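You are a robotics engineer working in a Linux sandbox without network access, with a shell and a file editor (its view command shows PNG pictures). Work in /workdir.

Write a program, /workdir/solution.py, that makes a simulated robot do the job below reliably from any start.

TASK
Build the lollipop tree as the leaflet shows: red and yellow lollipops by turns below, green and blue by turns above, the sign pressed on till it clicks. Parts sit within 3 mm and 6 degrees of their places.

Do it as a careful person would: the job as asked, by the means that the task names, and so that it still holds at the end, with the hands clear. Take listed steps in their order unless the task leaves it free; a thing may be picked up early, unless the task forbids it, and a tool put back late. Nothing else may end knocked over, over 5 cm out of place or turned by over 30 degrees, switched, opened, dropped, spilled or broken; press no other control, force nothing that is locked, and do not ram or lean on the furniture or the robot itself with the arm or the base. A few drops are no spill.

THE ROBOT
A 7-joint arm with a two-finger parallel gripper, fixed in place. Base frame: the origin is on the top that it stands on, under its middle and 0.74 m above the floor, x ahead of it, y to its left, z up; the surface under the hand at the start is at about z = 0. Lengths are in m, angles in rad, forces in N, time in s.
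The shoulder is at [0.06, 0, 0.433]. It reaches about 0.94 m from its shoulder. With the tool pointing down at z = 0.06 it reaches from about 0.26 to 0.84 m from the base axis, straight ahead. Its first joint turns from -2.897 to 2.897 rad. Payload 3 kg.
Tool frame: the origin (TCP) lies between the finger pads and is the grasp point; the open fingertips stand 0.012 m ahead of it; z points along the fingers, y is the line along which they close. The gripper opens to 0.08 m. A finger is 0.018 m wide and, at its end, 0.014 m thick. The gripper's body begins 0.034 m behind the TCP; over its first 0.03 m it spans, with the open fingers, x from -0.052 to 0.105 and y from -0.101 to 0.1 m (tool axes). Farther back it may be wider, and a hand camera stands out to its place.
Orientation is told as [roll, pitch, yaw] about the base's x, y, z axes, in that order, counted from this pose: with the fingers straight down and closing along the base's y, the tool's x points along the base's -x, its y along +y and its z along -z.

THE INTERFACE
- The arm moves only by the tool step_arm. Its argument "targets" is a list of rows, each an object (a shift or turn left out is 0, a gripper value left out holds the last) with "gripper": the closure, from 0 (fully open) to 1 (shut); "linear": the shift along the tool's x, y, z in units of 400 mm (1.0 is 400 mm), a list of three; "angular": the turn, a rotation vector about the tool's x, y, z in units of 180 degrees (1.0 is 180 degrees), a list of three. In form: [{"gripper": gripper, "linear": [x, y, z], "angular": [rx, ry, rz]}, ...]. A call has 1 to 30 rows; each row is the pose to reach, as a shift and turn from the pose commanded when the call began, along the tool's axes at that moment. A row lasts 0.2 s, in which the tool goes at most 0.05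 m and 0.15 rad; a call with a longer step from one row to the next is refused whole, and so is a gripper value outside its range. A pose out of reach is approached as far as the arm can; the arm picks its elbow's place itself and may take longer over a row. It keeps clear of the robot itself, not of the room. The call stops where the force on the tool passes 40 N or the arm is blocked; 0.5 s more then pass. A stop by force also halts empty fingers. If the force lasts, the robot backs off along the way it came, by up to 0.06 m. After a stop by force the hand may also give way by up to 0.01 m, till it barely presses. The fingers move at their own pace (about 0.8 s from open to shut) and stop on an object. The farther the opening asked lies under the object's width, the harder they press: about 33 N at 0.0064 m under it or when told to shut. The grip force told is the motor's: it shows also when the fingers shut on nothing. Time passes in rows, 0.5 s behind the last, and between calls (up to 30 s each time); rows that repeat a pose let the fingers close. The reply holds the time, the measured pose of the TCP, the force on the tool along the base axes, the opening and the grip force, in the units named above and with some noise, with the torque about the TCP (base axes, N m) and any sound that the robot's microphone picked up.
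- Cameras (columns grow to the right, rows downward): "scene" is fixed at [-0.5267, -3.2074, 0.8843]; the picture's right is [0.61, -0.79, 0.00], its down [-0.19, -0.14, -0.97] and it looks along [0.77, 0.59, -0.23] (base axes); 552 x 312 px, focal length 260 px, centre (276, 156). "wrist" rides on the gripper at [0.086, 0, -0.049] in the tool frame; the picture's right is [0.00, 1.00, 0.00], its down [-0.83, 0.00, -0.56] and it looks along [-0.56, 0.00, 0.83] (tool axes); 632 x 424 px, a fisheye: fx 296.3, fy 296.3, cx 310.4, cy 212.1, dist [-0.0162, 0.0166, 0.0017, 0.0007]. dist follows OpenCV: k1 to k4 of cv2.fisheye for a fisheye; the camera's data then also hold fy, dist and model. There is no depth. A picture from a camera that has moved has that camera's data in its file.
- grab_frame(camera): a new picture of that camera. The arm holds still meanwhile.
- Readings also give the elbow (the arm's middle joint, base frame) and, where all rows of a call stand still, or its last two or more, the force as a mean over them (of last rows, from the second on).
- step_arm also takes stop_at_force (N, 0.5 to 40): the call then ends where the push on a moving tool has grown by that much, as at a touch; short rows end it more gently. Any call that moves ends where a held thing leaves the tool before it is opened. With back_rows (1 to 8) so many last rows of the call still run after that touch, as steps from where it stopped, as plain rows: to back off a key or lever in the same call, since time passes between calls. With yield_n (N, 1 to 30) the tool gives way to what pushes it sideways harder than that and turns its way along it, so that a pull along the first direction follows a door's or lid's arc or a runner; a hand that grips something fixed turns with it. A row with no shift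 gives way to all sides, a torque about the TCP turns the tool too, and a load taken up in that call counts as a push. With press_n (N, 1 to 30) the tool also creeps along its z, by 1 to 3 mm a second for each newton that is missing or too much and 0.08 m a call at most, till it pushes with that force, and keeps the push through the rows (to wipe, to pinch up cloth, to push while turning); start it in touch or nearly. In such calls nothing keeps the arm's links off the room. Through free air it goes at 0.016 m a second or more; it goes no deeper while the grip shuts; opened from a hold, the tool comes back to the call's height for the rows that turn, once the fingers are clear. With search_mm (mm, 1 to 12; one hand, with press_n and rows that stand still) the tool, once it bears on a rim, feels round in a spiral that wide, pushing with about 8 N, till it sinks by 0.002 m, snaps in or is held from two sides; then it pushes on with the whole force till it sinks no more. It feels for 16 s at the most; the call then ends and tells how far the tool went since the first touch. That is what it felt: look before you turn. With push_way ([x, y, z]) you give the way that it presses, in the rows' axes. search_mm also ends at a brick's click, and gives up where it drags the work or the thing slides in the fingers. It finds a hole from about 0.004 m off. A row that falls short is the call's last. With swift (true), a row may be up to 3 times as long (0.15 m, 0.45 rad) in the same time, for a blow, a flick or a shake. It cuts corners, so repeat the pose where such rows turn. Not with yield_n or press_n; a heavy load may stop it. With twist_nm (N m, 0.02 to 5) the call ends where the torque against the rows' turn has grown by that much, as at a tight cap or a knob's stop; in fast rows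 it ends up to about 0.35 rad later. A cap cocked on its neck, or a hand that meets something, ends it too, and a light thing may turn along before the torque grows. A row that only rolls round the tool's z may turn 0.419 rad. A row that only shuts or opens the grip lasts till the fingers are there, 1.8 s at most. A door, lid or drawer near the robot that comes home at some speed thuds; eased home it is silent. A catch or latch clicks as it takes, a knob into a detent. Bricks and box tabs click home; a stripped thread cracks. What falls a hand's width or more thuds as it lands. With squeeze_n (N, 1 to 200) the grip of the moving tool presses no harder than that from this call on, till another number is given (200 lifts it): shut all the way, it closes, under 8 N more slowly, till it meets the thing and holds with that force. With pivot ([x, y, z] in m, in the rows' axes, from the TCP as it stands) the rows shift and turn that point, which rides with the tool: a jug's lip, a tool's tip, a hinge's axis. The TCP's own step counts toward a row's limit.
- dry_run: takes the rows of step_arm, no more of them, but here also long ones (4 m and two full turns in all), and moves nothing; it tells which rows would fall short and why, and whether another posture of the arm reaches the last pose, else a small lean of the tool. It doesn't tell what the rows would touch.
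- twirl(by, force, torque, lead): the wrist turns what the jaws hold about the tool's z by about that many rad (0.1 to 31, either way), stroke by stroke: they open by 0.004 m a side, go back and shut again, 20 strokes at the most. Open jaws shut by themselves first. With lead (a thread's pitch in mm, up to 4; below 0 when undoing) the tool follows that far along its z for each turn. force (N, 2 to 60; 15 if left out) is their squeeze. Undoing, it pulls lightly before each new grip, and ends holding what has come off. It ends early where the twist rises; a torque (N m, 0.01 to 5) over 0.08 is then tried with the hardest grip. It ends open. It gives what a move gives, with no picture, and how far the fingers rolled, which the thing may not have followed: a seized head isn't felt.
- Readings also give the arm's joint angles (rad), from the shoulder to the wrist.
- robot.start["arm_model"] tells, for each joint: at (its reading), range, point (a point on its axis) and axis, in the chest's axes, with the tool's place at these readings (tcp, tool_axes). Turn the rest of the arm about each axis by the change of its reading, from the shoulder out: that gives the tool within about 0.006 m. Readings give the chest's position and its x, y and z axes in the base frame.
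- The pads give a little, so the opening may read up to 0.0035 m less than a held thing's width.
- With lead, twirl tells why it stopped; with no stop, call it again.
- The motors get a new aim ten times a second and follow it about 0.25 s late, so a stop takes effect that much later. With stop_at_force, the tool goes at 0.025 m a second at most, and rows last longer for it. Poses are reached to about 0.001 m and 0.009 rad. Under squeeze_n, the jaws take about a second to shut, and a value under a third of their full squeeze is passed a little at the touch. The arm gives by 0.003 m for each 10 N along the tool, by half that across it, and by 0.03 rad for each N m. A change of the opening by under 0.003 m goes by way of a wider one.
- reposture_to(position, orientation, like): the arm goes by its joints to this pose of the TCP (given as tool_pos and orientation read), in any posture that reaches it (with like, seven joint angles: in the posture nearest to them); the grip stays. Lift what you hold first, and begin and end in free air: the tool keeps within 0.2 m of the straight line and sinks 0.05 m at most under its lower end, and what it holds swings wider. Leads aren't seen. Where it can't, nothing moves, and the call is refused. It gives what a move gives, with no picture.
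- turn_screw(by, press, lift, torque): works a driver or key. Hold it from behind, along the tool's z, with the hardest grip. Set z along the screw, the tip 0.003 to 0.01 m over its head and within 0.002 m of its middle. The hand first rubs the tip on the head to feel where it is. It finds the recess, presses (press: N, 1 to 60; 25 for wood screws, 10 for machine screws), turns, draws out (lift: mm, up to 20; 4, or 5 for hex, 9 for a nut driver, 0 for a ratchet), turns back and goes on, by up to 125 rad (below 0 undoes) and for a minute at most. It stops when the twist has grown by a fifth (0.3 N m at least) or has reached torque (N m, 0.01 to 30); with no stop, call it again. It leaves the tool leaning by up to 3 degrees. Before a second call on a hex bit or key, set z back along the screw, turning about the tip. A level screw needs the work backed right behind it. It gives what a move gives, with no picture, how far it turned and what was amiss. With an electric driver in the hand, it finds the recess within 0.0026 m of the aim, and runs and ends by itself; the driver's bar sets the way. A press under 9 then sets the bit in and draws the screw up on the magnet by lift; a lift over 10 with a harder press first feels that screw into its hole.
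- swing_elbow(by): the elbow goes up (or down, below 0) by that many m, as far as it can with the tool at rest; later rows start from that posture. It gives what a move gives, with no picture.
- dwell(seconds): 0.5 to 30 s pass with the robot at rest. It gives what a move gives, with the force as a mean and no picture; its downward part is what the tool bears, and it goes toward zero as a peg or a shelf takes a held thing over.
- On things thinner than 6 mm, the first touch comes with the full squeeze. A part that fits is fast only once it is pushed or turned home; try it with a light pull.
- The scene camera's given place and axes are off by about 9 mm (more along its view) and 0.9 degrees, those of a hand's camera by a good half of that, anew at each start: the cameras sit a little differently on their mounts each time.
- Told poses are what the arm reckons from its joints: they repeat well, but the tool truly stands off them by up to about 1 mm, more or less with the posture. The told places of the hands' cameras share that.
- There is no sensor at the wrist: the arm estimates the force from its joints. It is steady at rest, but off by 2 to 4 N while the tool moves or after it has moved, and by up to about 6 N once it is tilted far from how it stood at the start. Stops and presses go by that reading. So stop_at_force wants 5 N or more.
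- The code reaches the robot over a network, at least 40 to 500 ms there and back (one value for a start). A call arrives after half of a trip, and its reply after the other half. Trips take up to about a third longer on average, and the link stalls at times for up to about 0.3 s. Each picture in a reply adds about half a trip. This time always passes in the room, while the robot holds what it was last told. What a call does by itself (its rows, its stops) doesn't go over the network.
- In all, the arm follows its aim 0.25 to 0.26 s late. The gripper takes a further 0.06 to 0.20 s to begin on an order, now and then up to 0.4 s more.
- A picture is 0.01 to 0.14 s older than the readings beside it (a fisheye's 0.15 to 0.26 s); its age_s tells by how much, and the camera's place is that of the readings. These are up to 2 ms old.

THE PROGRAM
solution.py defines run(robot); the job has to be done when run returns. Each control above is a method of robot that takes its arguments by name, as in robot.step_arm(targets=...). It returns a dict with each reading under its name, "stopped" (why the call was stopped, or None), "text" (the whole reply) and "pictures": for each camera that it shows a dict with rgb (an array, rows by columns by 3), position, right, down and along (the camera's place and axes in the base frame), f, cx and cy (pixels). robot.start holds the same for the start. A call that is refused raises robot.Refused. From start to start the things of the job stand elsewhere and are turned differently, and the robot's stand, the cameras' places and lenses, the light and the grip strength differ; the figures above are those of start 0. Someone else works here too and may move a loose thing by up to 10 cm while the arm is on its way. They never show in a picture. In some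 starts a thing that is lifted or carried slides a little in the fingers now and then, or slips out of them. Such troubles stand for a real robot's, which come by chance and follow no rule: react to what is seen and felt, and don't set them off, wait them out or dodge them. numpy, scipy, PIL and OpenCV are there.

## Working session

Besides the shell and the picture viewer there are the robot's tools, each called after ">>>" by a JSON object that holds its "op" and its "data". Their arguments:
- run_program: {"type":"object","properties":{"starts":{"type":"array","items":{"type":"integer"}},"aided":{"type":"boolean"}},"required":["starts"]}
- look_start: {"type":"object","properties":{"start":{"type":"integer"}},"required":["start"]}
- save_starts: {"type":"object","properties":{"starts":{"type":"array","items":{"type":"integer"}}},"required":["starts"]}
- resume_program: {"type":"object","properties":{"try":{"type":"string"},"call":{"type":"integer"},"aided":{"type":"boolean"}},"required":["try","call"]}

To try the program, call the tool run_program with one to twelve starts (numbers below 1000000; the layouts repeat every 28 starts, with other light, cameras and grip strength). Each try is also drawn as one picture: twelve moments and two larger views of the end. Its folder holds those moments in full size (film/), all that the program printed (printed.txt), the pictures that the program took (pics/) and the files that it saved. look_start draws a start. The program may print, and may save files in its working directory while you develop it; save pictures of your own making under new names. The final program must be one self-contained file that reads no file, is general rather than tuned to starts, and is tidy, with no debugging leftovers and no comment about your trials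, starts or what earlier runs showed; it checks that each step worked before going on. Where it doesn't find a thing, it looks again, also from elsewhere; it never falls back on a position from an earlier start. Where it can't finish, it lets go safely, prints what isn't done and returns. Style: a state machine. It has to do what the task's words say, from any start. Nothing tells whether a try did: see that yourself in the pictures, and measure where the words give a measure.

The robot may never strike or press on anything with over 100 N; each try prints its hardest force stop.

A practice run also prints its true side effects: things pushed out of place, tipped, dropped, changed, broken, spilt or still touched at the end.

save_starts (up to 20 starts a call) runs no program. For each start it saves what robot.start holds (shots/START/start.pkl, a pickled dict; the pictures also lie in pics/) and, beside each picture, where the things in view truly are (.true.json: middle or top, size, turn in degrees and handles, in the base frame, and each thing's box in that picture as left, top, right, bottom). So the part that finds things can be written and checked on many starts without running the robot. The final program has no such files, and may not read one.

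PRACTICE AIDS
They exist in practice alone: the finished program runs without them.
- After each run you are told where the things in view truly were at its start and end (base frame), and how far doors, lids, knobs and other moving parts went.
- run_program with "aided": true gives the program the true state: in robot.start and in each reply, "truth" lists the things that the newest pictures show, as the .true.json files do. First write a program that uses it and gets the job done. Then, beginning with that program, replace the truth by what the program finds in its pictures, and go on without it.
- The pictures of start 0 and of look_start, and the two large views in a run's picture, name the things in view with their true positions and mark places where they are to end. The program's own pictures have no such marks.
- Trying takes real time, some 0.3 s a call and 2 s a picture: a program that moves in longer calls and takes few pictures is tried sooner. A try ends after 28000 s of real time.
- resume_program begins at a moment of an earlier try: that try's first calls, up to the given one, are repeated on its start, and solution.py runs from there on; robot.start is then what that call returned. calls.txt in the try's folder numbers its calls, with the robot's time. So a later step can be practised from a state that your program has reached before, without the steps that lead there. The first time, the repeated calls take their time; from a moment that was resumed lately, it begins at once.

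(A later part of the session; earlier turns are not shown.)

```bash
cd /workdir; cat src/55_plan*; cat src/60_bench*
```

```text
# ---------------------------------------------------------------- room to move

SHOULDER = np.array([0.06, 0.0, 0.433])
FINGER_ROOM, BODY_ROOM, TRAVEL_ROOM = 0.006, 0.02, 0.03
LEAST_ROOM = 0.25
ARM_BEADS = ((0, 0), (0, 0.078), (0.2, 0.03), (0.2, 0.07), (0.4, 0.04), (0.6, 0), (1, 0))
LINK_RADII = np.array([0.06] * 9 + [0.125])
FOREARM_TWISTS = (0.0, 1.9, -1.9)


def box_beads(low, high, radius):
    """Spheres that fill a box."""
    steps = [np.linspace(a + radius, b - radius, int((b - a) / radius)) for a, b in zip(low, high)]
    centres = np.stack(np.meshgrid(*steps), -1).reshape(-1, 3)
    return np.column_stack([centres, np.full(len(centres), radius)])


ROBOT_BEADS = np.vstack([box_beads((0.08, -0.13, 0.055), (0.145, 0.22, 0.1), 0.015),
                         box_beads((-0.1, -0.14, 0.03), (0.11, 0.23, 0.11), 0.03),
                         [[0.13, y, 0.085, 0.027] for y in (-0.115, 0.205)],
                         [[0.06, 0, z, 0.092] for z in np.arange(0.12, 0.46, 0.03)]])


class Obstacles:
    """What the arm has to keep clear of: beads (x, y, z, radius) and slabs."""

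    def __init__(self, beads, slabs):
        self.beads, self.halves = beads, np.array([slab.half for slab in slabs]).reshape(-1, 3)
        self.axes = np.array([slab.pose.R for slab in slabs]).reshape(-1, 3, 3)
        self.middles = np.array([slab.pose.p for slab in slabs]).reshape(-1, 3)

    def in_slabs(self, points):
        """The points (... x 3) in the frame of each slab (... x slabs x 3)."""
        return np.einsum('sij,...si->...sj', self.axes, points[..., None, :] - self.middles)

    def from_points(self, points, within=0.2):
        """How far each point is from the nearest obstacle, as far as that is within the limit."""
        beads = self.beads[self.beads[:, 2] + self.beads[:, 3] > np.min(points[..., 2], initial=1) - within]
        from_beads = np.min(cdist(points.reshape(-1, 3), beads[:, :3]) - beads[:, 3], 1, initial=within)
        from_slabs = np.min(norm(np.maximum(np.abs(self.in_slabs(points)) - self.halves, 0)), -1, initial=within)
        return np.minimum(from_beads.reshape(points.shape[:-1]), from_slabs)

    def from_boxes(self, pose, boxes, within):
        """Like from_points, for boxes in this pose; the table counts too. A box is at least as far
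        from a slab as it is along any of their axes or of the directions across these."""
        local, radii = pose.inverse()(self.beads[:, :3]), self.beads[:, 3:]
        close = np.all(np.maximum(boxes[:, 0].min(0) - local, local - boxes[:, 1].max(0)) - radii < within, 1)
        own = pose.R.T @ self.axes
        across = unit(np.cross(own[:, :, None], np.eye(3)).reshape(-1, 9, 3) + 1e-9)
        ways = np.concatenate([own, np.broadcast_to(np.eye(3), own.shape), across], 1)
        apart = (np.abs(ways @ self.in_slabs(pose(boxes.mean(1))).transpose(1, 2, 0))
                 - np.abs(ways) @ self.halves[..., None]
                 - np.abs(ways @ own.transpose(0, 2, 1)) @ (boxes[:, 1] - boxes[:, 0]).T / 2)
        return np.vstack([box_gaps(boxes, local[close]) - radii[close], apart.max(1), lowest(pose, boxes)]).min(0)


def box_room(poses, boxes, comfort, obstacles, pads=0.0):
    """For each pose, the free space round the boxes, less its pad, as a share of what is comfortable."""
    return np.array([np.min((obstacles.from_boxes(pose, boxes, pad + np.max(comfort)) - pad) / comfort, initial=1)
                     for pose, pad in zip(poses, np.broadcast_to(pads, len(poses)))])


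def hand_room(poses, gap, obstacles, pads=0.0):
    fingers = finger_boxes(gap)
    comfort = np.repeat([FINGER_ROOM, BODY_ROOM], [len(fingers), len(BODY_BOXES)])
    return box_room(poses, np.concatenate([fingers, BODY_BOXES]), comfort, obstacles, pads)


def link_room(kinematics, postures, obstacles):
    """Like hand_room, for the wrist, the forearm and the elbow."""
    R, _, points, axes = kinematics.forward(postures)
    flange, elbow, wrist, bulge = points[:, 6], points[:, 3], points[:, 5], axes[:, 5]
    centres = np.stack([flange - depth * R[:, :, 2] for depth in (0.03, 0.09, 0.14)]
                       + [wrist + share * (elbow - wrist) + side * bulge for share, side in ARM_BEADS], 1)
    return (np.minimum(obstacles.from_points(centres), centres[..., 2]) - LINK_RADII).min(1) / BODY_ROOM


def outwards(point):
    return (point - SHOULDER) * FLAT


def lifted(kinematics, posture, height, nearest=0.35):
    """A posture near this one with the tool at least that high, drawn to where the arm is at ease."""
    pose = kinematics.poses(posture)[0]
    rise, out = height - pose.p[2], outwards(pose.p)
    if rise < 0.01:
        return posture
    drawn = np.clip(np.clip(norm(out), nearest, 0.72) - norm(out), -rise / 2, rise / 2)
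    return kinematics.inverse([pose.shifted(rise * UP + drawn * unit(out))], [posture], firmness=0.04, rounds=10)[0][0]


def room_at(poses, gap, load, obstacles, pads):
    """Like hand_room, for the hand with its load if it has one."""
    rooms = hand_room(poses, gap, obstacles, pads)
    if not load:
        return rooms
    return np.minimum(rooms, box_room([pose @ load.pose for pose in poses], load.shape.box, BODY_ROOM, obstacles, pads))


def travel_room(kinematics, stations, gap, load, obstacles):
    """The least room on a way that runs evenly through these postures. Away from its ends it has to
    keep wider of things."""
    legs = zip(stations, stations[1:])
    postures = np.vstack([np.linspace(a, b, int(np.abs(b - a).max() / 0.04) + 2) for a, b in legs])
    poses = kinematics.poses(postures)
    gone = np.append(0, np.cumsum([norm(b.p - a.p) for a, b in zip(poses, poses[1:])]))
    pads = np.clip(0.2 * (np.minimum(gone, gone[-1] - gone) - 0.03), 0, TRAVEL_ROOM)
    rooms = np.minimum(room_at(poses, gap, load, obstacles, pads),
                       link_room(kinematics, postures, obstacles) - pads / BODY_ROOM)
    return rooms.min() + 1 - min(rooms[0], rooms[-1])


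def travel_ways(kinematics, start, goal, least_height):
    """Ever higher ways from one posture to another: first direct ones, then by way of an upraised arm."""
    heights = np.arange(least_height, 0.5, 0.06)
    for upraised, nearest in itertools.product((False, True), (0.35, 0.24)):
        for height in heights:
            ends = [lifted(kinematics, posture, height, nearest) for posture in (start, goal)]
            middle = sum(pose.p for pose in kinematics.poses(ends))
            between = [np.array([bearing(middle), -0.1, 0, 1.9, 0, 1.0, (start[6] + goal[6]) / 2])] * upraised
            yield [start, ends[0], *between, ends[1], goal]


def travel_plan(kinematics, start, goal, least_height, gap, load, obstacles):
    """Postures that lead from start to goal, no higher than they have to; None if there is no room."""
    best, most = None, -0.7
    for plan in travel_ways(kinematics, start, goal, least_height):
        room = travel_room(kinematics, plan, gap, load, obstacles) - 0.6 * bool(load) * (len(plan) - 4)
        if room > most + 0.15:
            best, most = plan, room
        if most > 0.7:
            break
    return best


# ---------------------------------------------------------------- routes

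class Route:
    """A round for the tool: from hover by way of near to a contact, then by way of off back to hover."""

    def __init__(self, hover, near, contact, off, choice, cost):
        self.hover, self.near, self.contact, self.off = hover, near, contact, off
        self.choice, self.cost, self.posture = choice, cost, None

    def shifted(self, shift):
        stations = (pose.shifted(shift) for pose in (self.hover, self.near, self.contact, self.off))
        return Route(*stations, self.choice, self.cost)

    def resembles(self, other):
        distance, angle = self.contact.gap_to(other.contact)
        return distance < 0.02 and angle < 0.45

    def poses(self):
        corners = [self.hover, self.near, self.contact, self.off, self.hover]
        return [a.towards(b, share) for a, b in zip(corners, corners[1:])
                for share in np.linspace(0, 1, int(a.gap_to(b)[0] / 0.015) + 2)[1:]]


def tightness(room):
    return 2 * (1 - room) ** 2


def trace(kinematics, routes, twist, obstacles):
    """The routes that the arm can follow with its forearm twisted so: their indices, the strain on
    the way and the posture at the hover."""
    legs = [(route.contact, route.off, route.near, route.near.towards(route.hover, 0.5), route.hover)
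            for route in routes]
    alive, strain = np.arange(len(routes)), np.zeros(len(routes))
    postures = kinematics.natural([route.contact for route in routes], twist) if routes else []
    for stage in range(5):
        if not len(alive):
            break
        solved, reached = kinematics.inverse([legs[k][stage] for k in alive], postures)
        reached &= (link_room(kinematics, solved, obstacles) > LEAST_ROOM)
        reached &= (stage == 0) | (np.abs(solved - postures).max(1) < 1.2)
        strain = np.maximum(strain, kinematics.strain(solved))
        alive, postures, strain = alive[reached], solved[reached], strain[reached]
    return zip(alive, strain, postures)


def best_route(kinematics, routes, gap, obstacles):
    """The cheapest of the routes that the arm can follow with room to spare, or None."""
    rooms = hand_room([route.contact for route in routes], gap, obstacles)
    routes, rooms = [route for route, room in zip(routes, rooms) if room > LEAST_ROOM], rooms[rooms > LEAST_ROOM]
    best, least = None, np.inf
    for twist in FOREARM_TWISTS:
        if least < 1 or not routes:
            break
        traced = [(routes[k].cost + strain, k, posture)
                  for k, strain, posture in trace(kinematics, routes, twist, obstacles)]
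        for cost, k, posture in sorted(traced, key=lambda entry: entry[0] + tightness(rooms[entry[1]])):
            if cost + tightness(rooms[k]) > least - 0.05:
                break
            room = hand_room(routes[k].poses(), gap, obstacles).min()
            if room > LEAST_ROOM and cost + tightness(room) < least:
                best, least = routes[k], cost + tightness(room)
                best.posture = posture
    if best:
        best.cost = least
    return best
# ---------------------------------------------------------------- the bench

CHART_REACH = 0.75
TRAVEL_HEIGHT, HIGH_TRAVEL = 0.33, 0.42
MOST_COST = 15


def nearest_views(point, views, most=8):
    shown = [view for view in views if view.shows(point[None])[0]] or views
    return sorted(shown, key=lambda view: norm(view.pose.p - point))[:most]


class Bench:
    """What stands on the table, as last seen, and the ways between these things."""

    def __init__(self, kinematics):
        self.kinematics, self.tree, self.table = kinematics, None, None
        self.loose, self.holders, self.leaflet, self.walls, self.spots = [], [], [], [], []
        self.carton = NO_BEADS
        self.failed_routes, self.mirages = [], []

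    def parts(self, but=None):
        on_tree = self.tree.parts() if self.tree else []
        return [part for part in on_tree + self.loose + self.holders + self.leaflet if part is not but]

    def obstacles(self, pole=True, but=None):
        beads = np.vstack([ROBOT_BEADS, self.carton] + [part.beads() for part in self.parts(but)])
        beads = beads if pole else beads[norm((beads[:, :3] - self.tree.guide.pose.p) * FLAT) > 0.002]
        return Obstacles(beads, self.walls + [slab for part in self.parts() for slab in part.slabs()])

    # ---- seeing

    def calibrate(self, views, place):
        """Solves the camera's seat and colour from views of the foot and the tiers, and finds the table
        and the wall behind it. Tells whether the foot is truly at that place."""
        rig, parts = views[0].rig, [Part(FOOT, upright(place))]
        fit(parts, views, reaches=(12, 8, 5, 3), calibrate=True)
        rig.gains = table_gains(views, parts[0])
        if likeness(parts[0], views, within=2.0) < 0.4:
            rig.error, rig.gains = np.zeros(6), None
            return False
        self.tree, self.table = Tree(parts[0]), table_frame(Chart(views, place, CHART_REACH), place)
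        self.walls = [Slab(self.table @ Pose(p=(TABLE_DEPTH + 2, 0, 0)), (2, 2, 2))]
        chart = Chart(views, place, CHART_REACH, self.table)
        for shape in TIER_PAINTS:
            parts += [part for score, part in self.standing(shape, chart)[:1] if score > 0.6]
            fit(parts, views, reaches=(4, 3, 2, 2), calibrate=True)
        return True

    def standing(self, shape, chart):
        """What may be parts of this shape that stand as they were laid out: (likeness, part), best first."""
        others, found = self.tree.parts() + self.leaflet, []
        reaches, least = ((8, 5, 3, 2), 0.7) if shape in SEATS else ((4, 3, 2, 2), 0.25)
        for place in standing_places(shape, chart):
            head, score = best_fit(shape.head, [upright(place, yaw) for yaw in shape.spins()],
                                   nearest_views(place, chart.views), others, reaches=reaches, within=1.8)
            found += [(score, Part(shape, head.pose))] if score > least else []
        return sorted(found, key=lambda entry: -entry[0])

    def fallen(self, shape, chart, known):
        """Like standing, for parts other than the known ones that have come down anyhow or have stuck on the pole."""
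        others, found = self.tree.parts() + self.leaflet, []
        for place in fallen_places(shape, chart):
            if all(norm(part.middle() - place) > 0.02 for part in known + others):
                found.append(fallen_part(shape, place, nearest_views(place, chart.views), others))
        if shape in self.tree.unstacked()[:1]:
            poses = [upright(self.tree.seat(shape).p * FLAT + z * UP, yaw) for yaw in shape.spins()
                     for z in np.arange(POLE_TOP - 0.004, SEATS[shape], -0.012)]
            found.append(best_fit(shape, poses, nearest_views(poses[0].p, chart.views), others, ANYHOW, within=1.5))
        return [(score, Part(shape, part.pose, astray=True)) for part, score in found
                if score > 0.45 and exposure(part, nearest_views(part.middle(), chart.views), others) > 0.4]

    def refind(self, part, views):
        """The loose part as these near views show it, and how well they bear it out, above all the last."""
        others = self.parts(but=part)
        shape, spread = part.shape.head, STANDING
        if part.astray:
            shape, spread = part.shape, LYING if part.pose.R[2, 1] > 0.5 else ANYHOW
        found, score = best_fit(shape, [part.pose], views, others, spread)
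        if score < 0.8:
            spun = [part.pose @ upright((0, 0, 0), spin) for spin in shape.spins()]
            other, better = (fallen_part(shape, part.middle(), views, others) if part.astray
                             else best_fit(shape, spun, views, others, spread))
            found = other if better > score + 0.1 else found
        head = Part(shape.head, found.pose)
        last = views if hidden(head, views[-1:], others) else views[-1:]
        return found, np.mean([likeness(head, some, others, within=3.0) for some in (views, last)])

    def plausible(self, part):
        """Whether the part is not known already, no print on leaflet or carton, and not often sought in vain."""
        printed = Obstacles(self.carton, [slab for sheet in self.leaflet for slab in sheet.slabs()])
        middle, known = part.middle(), [other.middle() for other in self.tree.parts() + self.loose]
        return (all(norm(place - middle) > 0.02 for place in known)
                and printed.from_points(middle) > 0.007 and part.bottom() > -0.008
                and sum(norm(place - middle) < 0.02 for place in self.mirages) < 3)

    def note_holders(self, shape, contents):
        """Locates blocks or the peg board by what stands in them. Emptied ones are taken to stay put."""
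        parts = [part for part in self.loose if part.shape in contents and not part.astray]
        while holder := holder_under(shape, parts, self.holders):
            self.holders = [old for old in self.holders if old.shape is not shape
                            or norm(old.pose.p - holder.pose.p) > 0.11] + [holder]
            parts = [part for part in parts if norm((part.pose.p - holder.pose.p) * FLAT) > 0.07]

    def note_leaflet(self, chart):
        poses = [sheet.pose for sheet in self.leaflet] + leaflet_poses(chart)
        if poses:
            sheet, score = best_fit(LEAFLET, poses, chart.views, reaches=(20, 10, 5, 3))
            self.leaflet = [sheet] if score > 0.3 or not self.leaflet else self.leaflet

    def take_stock(self, views, load, clicked):
        """Reads the whole table from the views; tells whether the tree was found."""
        chart = Chart(views, self.table([0.3, 0, 0]), CHART_REACH, self.table)
        if not self.tree.locate(chart, clicked):
            return False
        self.note_leaflet(chart)
        self.carton = carton_beads(chart, self.tree.guide.pose.p)
        self.loose, found, counts = [], [], self.tree.lacking()
        if load:
            counts[load.shape] = counts.get(load.shape, 1) - 1
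        for shape, count in counts.items():
            standing = self.standing(shape, chart)
            sure = [part for score, part in standing if score > 0.75]
            found += standing + (self.fallen(shape, chart, sure) if len(sure) < count else [])
        for _, part in sorted(found, key=lambda entry: -entry[0] + 0.1 * entry[1].astray):
            if counts[part.shape] and self.plausible(part):
                self.loose.append(part)
                counts[part.shape] -= 1
        self.note_holders(BLOCK, LOLLIPOPS.values())
        self.note_holders(BOARD, (SPACER, SIGN))
        self.spots = free_spots(chart, self.table, self.obstacles())
        return True

    # ---- planning

    def outlook_place(self, place):
        """The place nearest to this one over which the hand is well within reach and away from the wall."""
        place = place - max(self.table.inverse()(place)[0] - TABLE_DEPTH + 0.25, 0) * self.table.R[:, 0]
        return SHOULDER * FLAT + unit(outwards(place)) * np.clip(norm(outwards(place)), 0.3, 0.68)

    def stations(self, poses, gap, load):
        """Those of the poses that the arm takes with ease and with room about it, each with its posture."""
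        if not poses:
            return []
        postures, reached = self.kinematics.inverse(poses)
        obstacles = self.obstacles()
        rooms = np.minimum(room_at(poses, gap, load, obstacles, TRAVEL_ROOM / 2),
                           link_room(self.kinematics, postures, obstacles))
        easy = reached & (rooms > 0.9) & (self.kinematics.strain(postures) < 3)
        return list(itertools.compress(zip(poses, postures), easy))

    def travel(self, start, goal, gap, load):
        """A load is carried low, so that it would not fall far."""
        height = HIGH_TRAVEL if load and not self.leaflet else 0.15 if load else TRAVEL_HEIGHT
        return travel_plan(self.kinematics, start, goal, height, gap, load, self.obstacles())

    def best(self, routes, gap, obstacles):
        """Routes like one that has failed cost more; after two failures they are a last resort."""
        for route in routes:
            route.cost += sum(route.resembles(failed) for failed in self.failed_routes) ** 4
        return best_route(self.kinematics, routes, gap, obstacles) if routes else None

    def way_home(self, load, grip, socket):
        return self.best(home_routes(self.tree, load, socket), grip.opening, self.obstacles(pole=bool(socket)))

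    def lies_well(self, part, obstacles):
        """Whether the part lies in the open, and so that it can't roll off the table's edge."""
        (_, _, low), (girth, _, high) = part.shape.box[0]
        ends = part.pose(along_axis(low, high, 3))
        return (self.table.inverse()(ends[0])[0] > 0.11
                and obstacles.from_points(ends[:, None] + along_axis(0, 0.12, 4)).min() > girth + 0.01)

    def way_down(self, load, grip, most_lean):
        """The way to set the load down where it is safe and easily taken up again, even if it turns a little."""
        routes = [route for spot in self.spots for route in rest_routes(load, spot, most_lean)]
        obstacles = self.obstacles()
        retakes, ease = [retake_route(route) for route in routes], np.zeros(len(routes))
        roomy = np.flatnonzero(hand_room([way.contact.shifted(0.003 * UP) for way in retakes], 0.05, obstacles) > 0.7)
        for k, strain, _ in trace(self.kinematics, [retakes[k] for k in roomy], 0.0, obstacles):
            ease[roomy[k]] = 1 / (1 + strain)
        ease *= ndimage.uniform_filter1d(ease.reshape(-1, len(FULL_TURN[::2])), 5, mode='wrap').ravel()
        for route, share in zip(routes, ease):
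            route.cost = 6 * (1 - np.sqrt(abs(share))) + 10 * hazard(route.choice.middle(), self.table)
        routes = [route for route in routes if self.lies_well(route.choice, obstacles)]
        return self.best(sorted(routes, key=lambda route: route.cost)[:200], grip.opening, obstacles)

    def way_to(self, part, routes, obstacles):
        """The best of these routes to a part. For one that lies, all ways out are weighed as well."""
        if not routes:
            return None
        gap = routes[0].choice[0].opening
        if not part.stands():
            roomy = hand_room([route.contact for route in routes], gap, obstacles) > LEAST_ROOM
            routes = [pick_route(part, *route.choice[:3], *way_out) for route in itertools.compress(routes, roomy)
                      for way_out in EXITS]
            others = self.obstacles(but=part)
            for route in routes:
                route.cost += 3 * snags(part, route, others)
        return self.best(routes, gap, obstacles)

    def way_to_take(self, parts, socket):
        """Of parts that are alike, the one that is best taken, and the route to it. Unless it is to be put ASIDE,
        it is taken so that it can go on to its place, and rather on that side than from across the tree."""
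        best, least, obstacles = None, MOST_COST, self.obstacles()
        angles = [0 if socket in (None, ASIDE) else self.tree.way_round(part.pose.p, socket) for part in parts]
        detours = {part: 1.5 * max(angle - min(angles) - 0.5, 0) for part, angle in zip(parts, angles)}
        for grip, lean in takes(parts[0], socket) if parts else ():
            cost = grip.cost(lean)
            if cost + 0.2 >= least:
                break
            picks = [(cost + detour + route.cost, part, route) for part, detour in detours.items()
                     if cost + detour + 0.2 < least
                     and (route := self.way_to(part, pick_routes(part, grip, lean), obstacles))]
            cost, part, route = min(picks, key=lambda pick: pick[0], default=(np.inf, None, None))
            if socket is not ASIDE and cost < least:
                home = self.way_home(Part(part.shape, grip.tool(0.0, lean).inverse()), grip, socket)
                cost += home.cost if home else np.inf
            if cost < least:
                best, least = (part, route, socket), cost
        return best

    def wanted(self):
        """What the tree wants next. For each colour, a socket is kept for last that would also take a
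        lollipop picked up from the table."""
        wanted = self.tree.wanted()
        for shape in LOLLIPOPS.values():
            grip, = LYING_GRIPS[shape]
            load = Part(shape, grip.tool(0.0, (1.0, 0.0)).inverse())
            easy = (socket for other, socket in wanted[::-1] if other is shape and self.way_home(load, grip, socket))
            last = shape, next(easy, None)
            wanted.sort(key=lambda entry: entry == last)
        return wanted

    def tight_way(self, part):
        """A plan to get a part out of a tight place, and aside."""
        obstacles = self.obstacles()
        routes = [route for take in takes(part, ASIDE) for route in pick_routes(part, *take)]
        routes.sort(key=lambda route: -hand_room([route.contact], route.choice[0].opening, obstacles)[0])
        routes = [self.way_to(part, [wriggled(part, route, obstacles)], obstacles) for route in routes[:40]]
        route = min(filter(None, routes), key=lambda route: route.cost + route.choice[0].short / 0.01, default=None)
        return (part, route, ASIDE) if route and route.cost < MOST_COST else None

    def clearances(self, part, wanted):
        """Yields plans to take away what stands next to the part: onto the tree if it is wanted there, else
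        aside. A lollipop on the tree counts as loose then."""
        planted = {self.tree.lollipop(*entry): entry[0] for entry in self.tree.filled.items()}
        gaps = {other: norm((other.middle() - part.middle()) * FLAT) for other in [*self.loose, *planted]
                if other is not part and other.stands()}
        for other in [other for other in sorted(gaps, key=gaps.get)[:4] if gaps[other] < 0.13]:
            sockets = [socket for shape, socket in wanted if shape is other.shape and other not in planted]
            yield from (self.way_to_take([other], socket) for socket in sockets[:1])
            plan = self.way_to_take([other], ASIDE)
            if plan and other in planted:
                del self.tree.filled[planted[other]]
                self.loose.append(other)
            yield plan

    def plans(self):
        """Yields ways to go on: (part, route to it, socket) or None. Parts that are astray come first, while
        the choice of sockets and the room are widest, be it only to lay them down better."""
        wanted = self.wanted()
        awkward = [part for part in self.loose if not (part.stands() or self.lies_well(part, self.obstacles(but=part)))]
        due = [part for part in self.loose if part.shape in dict(wanted) and part not in awkward]
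        for part in awkward + [part for part in due if part.astray]:
            yield from (self.way_to_take([part], socket) for shape, socket in wanted if shape is part.shape)
            yield self.way_to_take([part], ASIDE)
            yield self.tight_way(part)
            yield from self.clearances(part, wanted)
        for shape, socket in wanted:
            yield self.way_to_take([part for part in due if part.shape is shape and not part.astray], socket)
        for part in due:
            yield from self.clearances(part, wanted)
```

```bash
cd /workdir; cat src/70_job*; cat tmp/v11.py; cat tmp/v8.py; cat snap.py
```

```text
# ---------------------------------------------------------------- the job

TOUCH, BUMP = 6.0, 12.0
MOST_SETBACKS, MOST_MISSES = 24, 7
AIMS = 0.0013 * np.array([(0, 0, 0), (0, 0, 0), (1, 0, 0), (-1, 0, 0), (0, 1, 0), (0, -1, 0), (2, 0, 0), (-2, 0, 0)])
FEELERS = 0.0018 * np.array(sorted(((x + y % 2 / 2, 0.87 * y, 0) for y in (-1, 0, 1) for x in range(-3, 4 - abs(y))),
                                   key=lambda step: np.hypot(step[0], 1.5 * step[1])))
SIDES = (-1.55, 0.0, 1.55, 3.1)


def high_outlooks(place, sides=SIDES):
    yaws = bearing(outwards(place)) + np.array(sides)
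    return [Pose(tool_axes(yaw, -0.3), place * FLAT - 0.08 * heading(yaw) + 0.41 * UP) for yaw in yaws]


def low_outlooks(place, height, sides=SIDES):
    yaws = bearing(outwards(place)) + np.array(sides[::-1])
    return [Pose(tool_axes(yaw), place * FLAT - 0.02 * heading(yaw) + height * UP) for yaw in yaws]


def table_rounds(table):
    """Rounds of outlooks from one end of the table to the other: along its middle, its front and its back."""
    rows = [[table([depth, side, 0]) for side in (-0.45, -0.22, 0.22, 0.45)] for depth in (0.28, 0.12, 0.44)]
    return [[pose for place in row if norm(outwards(place)) > 0.25 for pose in high_outlooks(place, SIDES[:3])]
            for row in rows]


def backdrop_outlooks(spots, here):
    """Poses in which the load is seen against the bare table, in light from one side and another."""
    spots = sorted(spots[:BACKDROPS], key=lambda spot: norm(spot - here))
    views = [(spot, bearing(outwards(spot)) + side, height) for height in (0.19, 0.28) for spot in spots
             for side in (0, 1.3, -1.3, 2.8)]
    return [Pose(tool_axes(yaw), spot - 0.07 * heading(yaw) + height * UP) for spot, yaw, height in views]


class Setback(Exception):
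    """A step has not worked. The places that it names have to be looked at again."""

    def __init__(self, reason, *places):
        super().__init__(reason)
        self.places = list(places)


def require(condition, reason, *places):
    if not condition:
        raise Setback(reason, *places)


class Job:
    """The state machine: each state is a method that returns the next one. A setback in any of
    them leads to `recover`."""

    def __init__(self, robot):
        self.arm = Arm(robot)
        self.bench = Bench(self.arm.kinematics)
        self.views, self.rounds, self.doubtful, self.way_back = [], [], [], []
        self.part = self.grip = self.socket = self.pick = self.route = self.load_view = None
        self.built, self.setbacks, self.misses, self.pole_seen = 0, 0, 0, False

    def run(self, state):
        while state != self.finish and self.setbacks < MOST_SETBACKS:
            try:
                state = state()
            except (Setback, ValueError, IndexError) as trouble:
                print(trouble)
                self.doubtful += getattr(trouble, 'places', [])
                self.setbacks, state = self.setbacks + 1, self.recover
        self.finish()

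    # ---- moves that the states share

    def go(self, posture):
        """Travels to the posture. Where no way shows from a low place, the hand is first raised with care."""
        arm = self.arm
        while not (postures := self.bench.travel(arm.posture, posture, arm.gap, arm.load)):
            if arm.pose.p[2] > 0.3 or not arm.move(arm.pose.shifted(0.06 * UP), step=0.01, stop_at_force=BUMP):
                return False
        return arm.travel(postures)

    def advance(self, pose):
        """Goes on to the pose with care, and notes the way back."""
        self.way_back.insert(0, self.arm.pose)
        require(self.arm.move(pose, step=0.01, rest=1, stop_at_force=BUMP), 'The hand did not get through.')

    def views_from(self, poses):
        """Yields a view from each of the poses that can be reached."""
        arm = self.arm
        for pose, posture in self.bench.stations(poses, arm.gap, arm.load):
            if self.go(posture):
                arm.move(pose)
                yield arm.look(learn_seat=not self.bench.tree)
            require(not arm.load or self.holding(), 'The part has left the fingers.')

    def retreat(self):
        self.arm.move(*self.way_back, step=0.01)
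        self.way_back = []

    def holding(self):
        return self.arm.gap > self.grip.width / 2

    def push(self, beyond, force):
        """Goes in along the route, at most that far beyond its end, till the force is met. Tells how
        far short of the end it stopped."""
        arm, end = self.arm, self.route.contact
        way = unit(end.p - self.route.near.p)
        arm.move(end.shifted(beyond * way), step=0.002, stop_at_force=force)
        require(self.holding(), 'The part has left the fingers.')
        return (end.p - arm.pose.p) @ way

    def feel_onto_pole(self, beyond):
        """Pushes lightly along the route. Where the load's rim meets the pole's end, it is raised and tried
        a little to the side, most widely along the camera's view. Tells how far short of the end it stopped."""
        arm, planned = self.arm, self.route
        self.way_back.insert(0, arm.pose)
        for shift in upright((0, 0, 0), bearing(planned.near.R[:, 0]))(FEELERS):
            self.route = planned.shifted(shift)
            if shift.any():
                arm.move(arm.pose.shifted(0.003 * UP), self.route.near.shifted(-0.004 * UP))
            short = self.push(beyond, TOUCH)
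            if (arm.pose @ arm.load.pose).p[2] < POLE_TOP - 0.003:
                return short
        self.misses += 2
        raise Setback(f'The {arm.load.shape.name} did not go onto the pole.')

    def go_aside(self):
        """Takes the load to a free spot, or else to where it came from."""
        ways = (self.bench.way_down(self.arm.load, self.grip, most_lean) for most_lean in (0.75, 0.35, 0.0))
        self.route = next(filter(None, ways), self.pick)
        return self.go(self.route.posture) and self.holding()

    def let_go(self):
        """Lowers the load till it touches, and opens the fingers."""
        arm, top = self.arm, self.arm.pose
        height = Part(arm.load.shape, top @ arm.load.pose).bottom()
        arm.move(top.shifted((0.012 - height) * UP), step=0.01, stop_at_force=BUMP)
        arm.move(arm.pose.shifted(-0.012 * UP * (not arm.stopped)), step=0.002, stop_at_force=TOUCH)
        arm.set_gap(self.grip.opening)
        arm.load = None
        self.doubtful.append(arm.pose.p)
        arm.move(arm.pose @ BACK_OFF, top, step=0.02)

    # ---- states: taking stock

    def seek_foot(self):
        """Looks about from where the hand is till the foot shows, and then at the foot from all sides."""
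        views, here = [self.arm.look()], self.arm.pose.p
        for side in SIDES + SIDES:
            for guess in standing_places(FOOT, Chart(views, 0.4 * heading(0.0), 0.8))[:1]:
                self.views = list(self.views_from(high_outlooks(guess)))
                views += self.views
                for place in standing_places(FOOT, Chart(self.views or views, guess, 0.25))[:1]:
                    self.views += self.views_from(low_outlooks(place, 0.27))
                    if len(self.views) > 3 and self.bench.calibrate(self.views, place):
                        self.rounds = table_rounds(self.bench.table)
                        return self.take_stock
            views += self.views_from([Pose(tool_axes(bearing(here) + side), here * FLAT + HIGH_TRAVEL * UP)])
        return self.finish

    def survey(self):
        """Starts afresh with views of the tree and of the places in doubt."""
        bench, tree = self.bench, self.bench.tree.guide.pose.p
        if not self.arm.load:
            self.arm.set_gap(FULL_GAP)
        places = [bench.outlook_place(place) for place in self.doubtful[-1:] if norm((place - tree) * FLAT) > 0.12]
        outlooks = [pose for place in places for pose in low_outlooks(place, TRAVEL_HEIGHT, SIDES[:3])]
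        self.rounds = [outlooks + high_outlooks(tree) + low_outlooks(tree, TRAVEL_HEIGHT), *table_rounds(bench.table)]
        self.views, self.doubtful = [self.arm.look()], []
        return self.search

    def search(self):
        """Adds the next round of views. When none is left, all that has been given up gets a new chance."""
        if not self.rounds:
            self.setbacks += MOST_SETBACKS // 3
            self.bench.failed_routes, self.bench.mirages = [], []
            raise Setback('What is needed next is not to be seen or not to be reached.')
        self.views += self.views_from([pose.shifted(0.07 * UP * bool(self.arm.load)) for pose in self.rounds.pop(0)])
        return self.take_stock if len(self.views) > 3 else self.search

    def take_stock(self):
        if not self.bench.take_stock(self.views, self.arm.load, self.arm.heard_click()):
            return self.search
        return self.gauge if self.arm.load else self.choose

    def choose(self):
        """Picks the next part. Without one, the table is looked over before the job is ended."""
        built = len(self.bench.tree.parts())
        if built > self.built:
            self.built, self.setbacks, self.bench.mirages = built, 0, []
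        plan = next(filter(None, self.bench.plans()), None)
        if plan:
            self.part, self.route, self.socket = plan
            self.grip, self.views = self.route.choice[0], []
            return self.approach
        if not self.views:
            return self.survey
        return self.search if self.bench.tree.wanted() else self.finish

    # ---- states: taking a part

    def approach(self):
        """Brings the open fingers round the part, and finds it anew at each stage."""
        arm, part, views = self.arm, self.part, []
        planned, opening = self.route.contact, self.grip.opening
        if arm.gap > opening + 0.003:
            arm.set_gap(opening)
        require(self.go(self.route.posture), 'The way to the part was barred.')
        require(abs(arm.gap - opening) < 0.0015 or arm.set_gap(opening), 'The fingers did not open.')
        for stage in ('hover', 'near', 'contact'):
            self.advance(getattr(self.route, stage))
            views.append(arm.look())
            found, score = self.bench.refind(part, views)
            if score < 0.35:
                self.bench.mirages.append(part.middle())
                raise Setback(f'The {part.shape.name} is not where it was.', part.middle())
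            part.pose = found.pose
            route = pick_route(part, *self.route.choice)
            distance, angle = planned.gap_to(route.contact)
            if distance > 0.012 or angle > 0.25:
                return self.replan
            self.route = route
        self.load_view = views[-1]
        return self.grasp

    def replan(self):
        """Chooses anew, since the part does not lie as the route to it took for granted."""
        self.retreat()
        self.bench.failed_routes.append(self.route)
        self.setbacks += 1
        return self.choose

    def grasp(self):
        arm, part, route, grip = self.arm, self.part, self.route, self.grip
        arm.set_gap(0.0)
        if abs(arm.gap - grip.width) > 0.004:
            arm.set_gap(grip.opening)
            raise Setback(f'The grip on the {part.shape.name} missed.', part.middle())
        turned = upright((0, 0, 0), grip.askew(route.choice[1]))
        arm.load = Part(part.shape, arm.pose.inverse() @ part.pose @ turned)
        self.bench.loose.remove(part)
        self.pick, self.misses = route, 0
        lifted_off = arm.move(route.off, step=0.01, stop_at_force=BUMP)
        arm.move(route.hover, rest=1)
        route.posture, self.way_back = arm.posture, []
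        require(lifted_off and self.holding(), f'The {part.shape.name} was not lifted.')
        return self.lay_down if self.socket is ASIDE else self.gauge

    def gauge(self):
        """Measures how the part sits in the fingers, before changing backgrounds till two measures agree."""
        arm, load, measures = self.arm, self.arm.load, []
        outlooks = backdrop_outlooks(self.bench.spots, arm.pose.p)[self.misses // 2 % 3::3]
        for view in itertools.chain([arm.look()], itertools.islice(self.views_from(outlooks), 6)):
            require(self.holding(), 'The part has left the fingers.')
            moved = has_moved(load, self.load_view, view)
            found = gauged(load, view, moved)
            settled = found and borne_out(found, measures + [load] * (not moved))
            if settled:
                arm.load, self.load_view, self.views = settled, view, []
                return self.carry
            measures += [found] * bool(found)
        self.misses += 2
        raise Setback(f'The {load.shape.name} is not clearly seen in the fingers.')

    def carry(self):
        load = self.arm.load
        sockets = [socket for shape, socket in self.bench.tree.wanted() if shape is load.shape]
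        for self.socket in sorted(sockets, key=lambda socket: socket != self.socket):
            route = self.bench.way_home(load, self.grip, self.socket)
            if route:
                self.route = route
                require(self.go(route.posture), 'The way to the tree was cut short.')
                return self.align
        return self.lay_down

    def lay_down(self):
        """Sets down a part that can't go to its place as it is held, to take it up anew."""
        require(self.go_aside(), 'The way to a free spot was cut short.')
        self.let_go()
        self.setbacks += 1
        return self.survey

    # ---- states: putting a part on

    def align(self):
        """Brings the part just before its place, finding the tree anew at each stage."""
        arm, tree, load = self.arm, self.bench.tree, self.arm.load
        guide = tree.part(self.socket[0]) if self.socket else tree.guide
        aimed = Part(load.shape, load.pose.shifted(AIMS[self.misses % len(AIMS)]))
        for stage in ('hover', 'near', 'near', 'near'):
            self.advance(getattr(self.route, stage))
            view = arm.look()
            require(self.holding() and (self.setbacks % 4 == 3 or not has_moved(load, self.load_view, view)),
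                    f'The {load.shape.name} has slid in the fingers.')
            self.pole_seen = tree.track(guide, [view])
            require(self.pole_seen is not False, 'The tree is not where it was.', guide.pose.p)
            self.route = home_route(tree, aimed, self.socket, self.route.choice)
            if norm((arm.pose @ load.pose).p - (self.route.near @ load.pose).p) < 0.0008:
                break
        self.misses += 1
        self.advance(self.route.near)
        return self.plant if self.socket else self.press_on if load.shape is SIGN else self.thread

    def thread(self):
        """Slides a tier or the spacer down the pole. Where the load hid the tree, the pole has to come through."""
        arm, name = self.arm, self.arm.load.shape.name
        require(self.feel_onto_pole(0.0) < 0.003 or self.push(0.0, BUMP) < 0.02, f'The {name} is stuck on the pole.')
        if not self.pole_seen:
            top = arm.load.pose @ Pose(p=arm.load.shape.holes[0].centre + 0.002 * UP)
            share, _ = support(Part(POLE_END, top), [arm.look().of_load()], within=3.0)
            require(share > 0.5, f'The pole does not come through the {name}.', arm.pose.p)
        return self.release

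    def press_on(self):
        """Presses the sign on till it clicks."""
        self.feel_onto_pole(0.006)
        for force in (2 * TOUCH, 3 * TOUCH):
            if self.arm.heard_click() or self.push(0.006, force) > 0.01:
                break
        require(self.arm.heard_click(), 'The sign has not clicked.')
        return self.release

    def plant(self):
        """Pushes the stick to the bottom of its socket, and by it turns the tier into line."""
        arm, tree = self.arm, self.bench.tree
        self.way_back.insert(0, arm.pose)
        require(abs(self.push(0.007, TOUCH)) < 0.004, 'The stick did not meet the bottom of its socket.')
        tier = tree.part(self.socket[0])
        tree.track(tier, [arm.look()])
        twist = np.clip(tree.twist(self.socket), -0.2, 0.2)
        if abs(twist) > 0.04:
            pole, eased = upright(tier.pose.p), arm.pose.shifted(0.002 * (arm.pose @ arm.load.pose).axis)
            turns = [pole @ upright((0, 0, 0), angle) @ pole.inverse() for angle in np.linspace(0, twist, 5)]
            if arm.move(*[motion @ eased for motion in turns], stop_at_force=BUMP):
                tier.pose = turns[-1] @ tier.pose
        return self.release

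    def release(self):
        arm = self.arm
        hover = arm.pose @ self.route.contact.inverse() @ self.route.hover
        self.part.pose = arm.pose @ arm.load.pose
        require(arm.set_gap(self.grip.opening), 'The fingers did not open.')
        arm.load, self.way_back = None, [hover]
        require(arm.move(arm.pose @ BACK_OFF, hover, step=0.02, rest=1), 'The hand did not come clear.')
        self.way_back = []
        return self.check

    def check(self):
        """Makes sure that the part has stayed in its place."""
        tree, shape, views = self.bench.tree, self.part.shape, [self.arm.look()]
        if self.socket:
            in_order = tree.track(tree.part(self.socket[0]), views) is not False
            placed = in_order and tree.fill(self.socket, shape.paint, views)
        else:
            placed = (shape is not SIGN or self.arm.heard_click()) and tree.take_on(shape, self.part.pose.yaw, views)
        require(placed, f'The {shape.name} is not seen in its place.', self.part.pose.p)
        return self.choose

    # ---- states: trouble and the end

    def recover(self):
        """Goes back the way that the hand came, and decides what has to be seen again."""
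        arm = self.arm
        self.bench.failed_routes += [self.route] * bool(self.route)
        if arm.load and not self.holding():
            print(f'The {arm.load.shape.name} has slipped out of the fingers.')
            arm.load = None
            self.doubtful.append(arm.pose.p)
        self.retreat()
        if not self.bench.tree:
            return self.seek_foot
        if arm.load and (self.misses >= MOST_MISSES or self.socket is ASIDE):
            return self.lay_down
        return self.survey if self.doubtful or not arm.load or self.setbacks % 3 == 0 else self.gauge

    def finish(self):
        arm, tree = self.arm, self.bench.tree
        self.retreat()
        if arm.load and self.holding():
            self.go_aside()
            self.let_go()
        arm.travel([arm.posture, lifted(arm.kinematics, arm.posture, HIGH_TRAVEL)])
        if not tree:
            print('Not done: the foot of the tree was not found.')
        elif tree.lacking():
            print('Not on the tree: ' + ', '.join(f'{count} x {shape.name}' for shape, count in tree.lacking().items()))
        else:
            print('The tree is built.')


def run(robot):
    job = Job(robot)
    job.run(job.seek_foot)
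import sys,re; sys.path.insert(0,'/workdir')
from snap import *
import core
def parts_room(K,P,gap,load,O):
    postures=np.vstack([np.linspace(a,b,int(np.abs(b-a).max()/0.04)+2) for a,b in zip(P,P[1:])]); poses=K.poses(postures)
    gone=np.append(0,np.cumsum([norm(b.p-a.p) for a,b in zip(poses,poses[1:])])); pads=np.clip(0.2*(np.minimum(gone,gone[-1]-gone)-0.03),0,TRAVEL_ROOM)
    h=hand_room(poses,gap,O,pads); l=box_room([p@load.pose for p in poses],load.shape.box,BODY_ROOM,O,pads); k=link_room(K,postures,O)-pads/BODY_ROOM
    return ' '.join(f'{n} {r.min():.1f}@{r.argmin()}/{len(r)} {poses[r.argmin()].p.round(2)}' for n,r in (('hand',h),('load',l),('link',k)))
for r,n in (('034s222',944),('034s222',987),('032s145',378)):
    j=job_at(r,n,'carry'); b=j.bench; a=j.arm; route=b.way_home(a.load,j.grip,j.socket); K=b.kinematics; O=b.obstacles()
    print(r,n,'from',a.posture,a.pose.p,'to',route.posture,route.hover.p,route.hover.axis,round(route.cost,1))
    for P in travel_ways(K,a.posture,route.posture,0.15):
        print('  ',len(P),round(K.poses(P[1])[0].p[2],2),round(travel_room(K,P,a.gap,a.load,O),1),parts_room(K,P,a.gap,a.load,O))
import sys,time; sys.path.insert(0,'/workdir')
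from t_odd import *
import core
R=Run(sys.argv[1]); tilt=lambda p:round(np.degrees(np.arccos(p.pose.axis[2])),1)
for k in map(int,sys.argv[2:]):
    j,V,ok,log=stock(R,k); b=j.bench; sc={id(p):s for _,_,r_ in log for s,p in r_}
    print(k,[(p.shape.name[:3],(p.pose.p*1000).round(1).tolist(),tilt(p),round(np.degrees(bearing(p.pose.axis))),round(sc[id(p)],2)) for p in b.loose if p.astray],flush=True)
    t=time.time(); plan=next(filter(None,b.plans()),None)
    if plan: print('    ->',plan[0].shape.name,plan[0].pose.p*1000,plan[2] if plan[2] is ASIDE else 'tree',plan[1].choice[0].height,plan[1].choice[1:],round(plan[1].cost,2),round(time.time()-t,1),flush=True)
from rec import *
import io,core
SHX=dict(SH,block=BLOCK,leaflet=LEAFLET); SHX["peg board"]=BOARD
def snaps(R):
    out=[]
    with open((R.dir if hasattr(R,'dir') else 'runs/'+R.replace('s','_start'))+'/states.pkl','rb') as f:
        while True:
            try: out.append(pickle.load(f))
            except Exception: return out
def grip_of(k):
    if len(k)==2: return (sum([*GRIPS.values(),*LYING_GRIPS.values(),*ASIDE_GRIPS.values()],[])*3)[k[1]]
    return getattr(core,k[1])[SHX[k[2]]][k[3]]
def job_of(b):
    job=Job.__new__(Job); u=pickle.Unpickler(io.BytesIO(b))
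    u.persistent_load=lambda k:{'shape':lambda:SHX[k[1]],'robot':lambda:None,'grip':lambda:grip_of(k),'none':lambda:None,'dict':dict,'rgb':lambda:np.frombuffer(k[1],np.uint8).reshape(k[2]),'class':lambda:getattr(core,k[1]),'job':lambda:job}[k[0]]()
    job.__dict__.update(u.load()); b=job.bench
    if not hasattr(b,'walls'): b.leaflet=[]; b.walls=[Slab(b.table @ Pose(p=(TABLE_DEPTH + 2, 0, 0)), (2, 2, 2))] if b.table else []
    return job
def job_at(R,n,name=None): return job_of([s for s in snaps(R) if s[0]==n and name in (None,s[1])][0][2])
```

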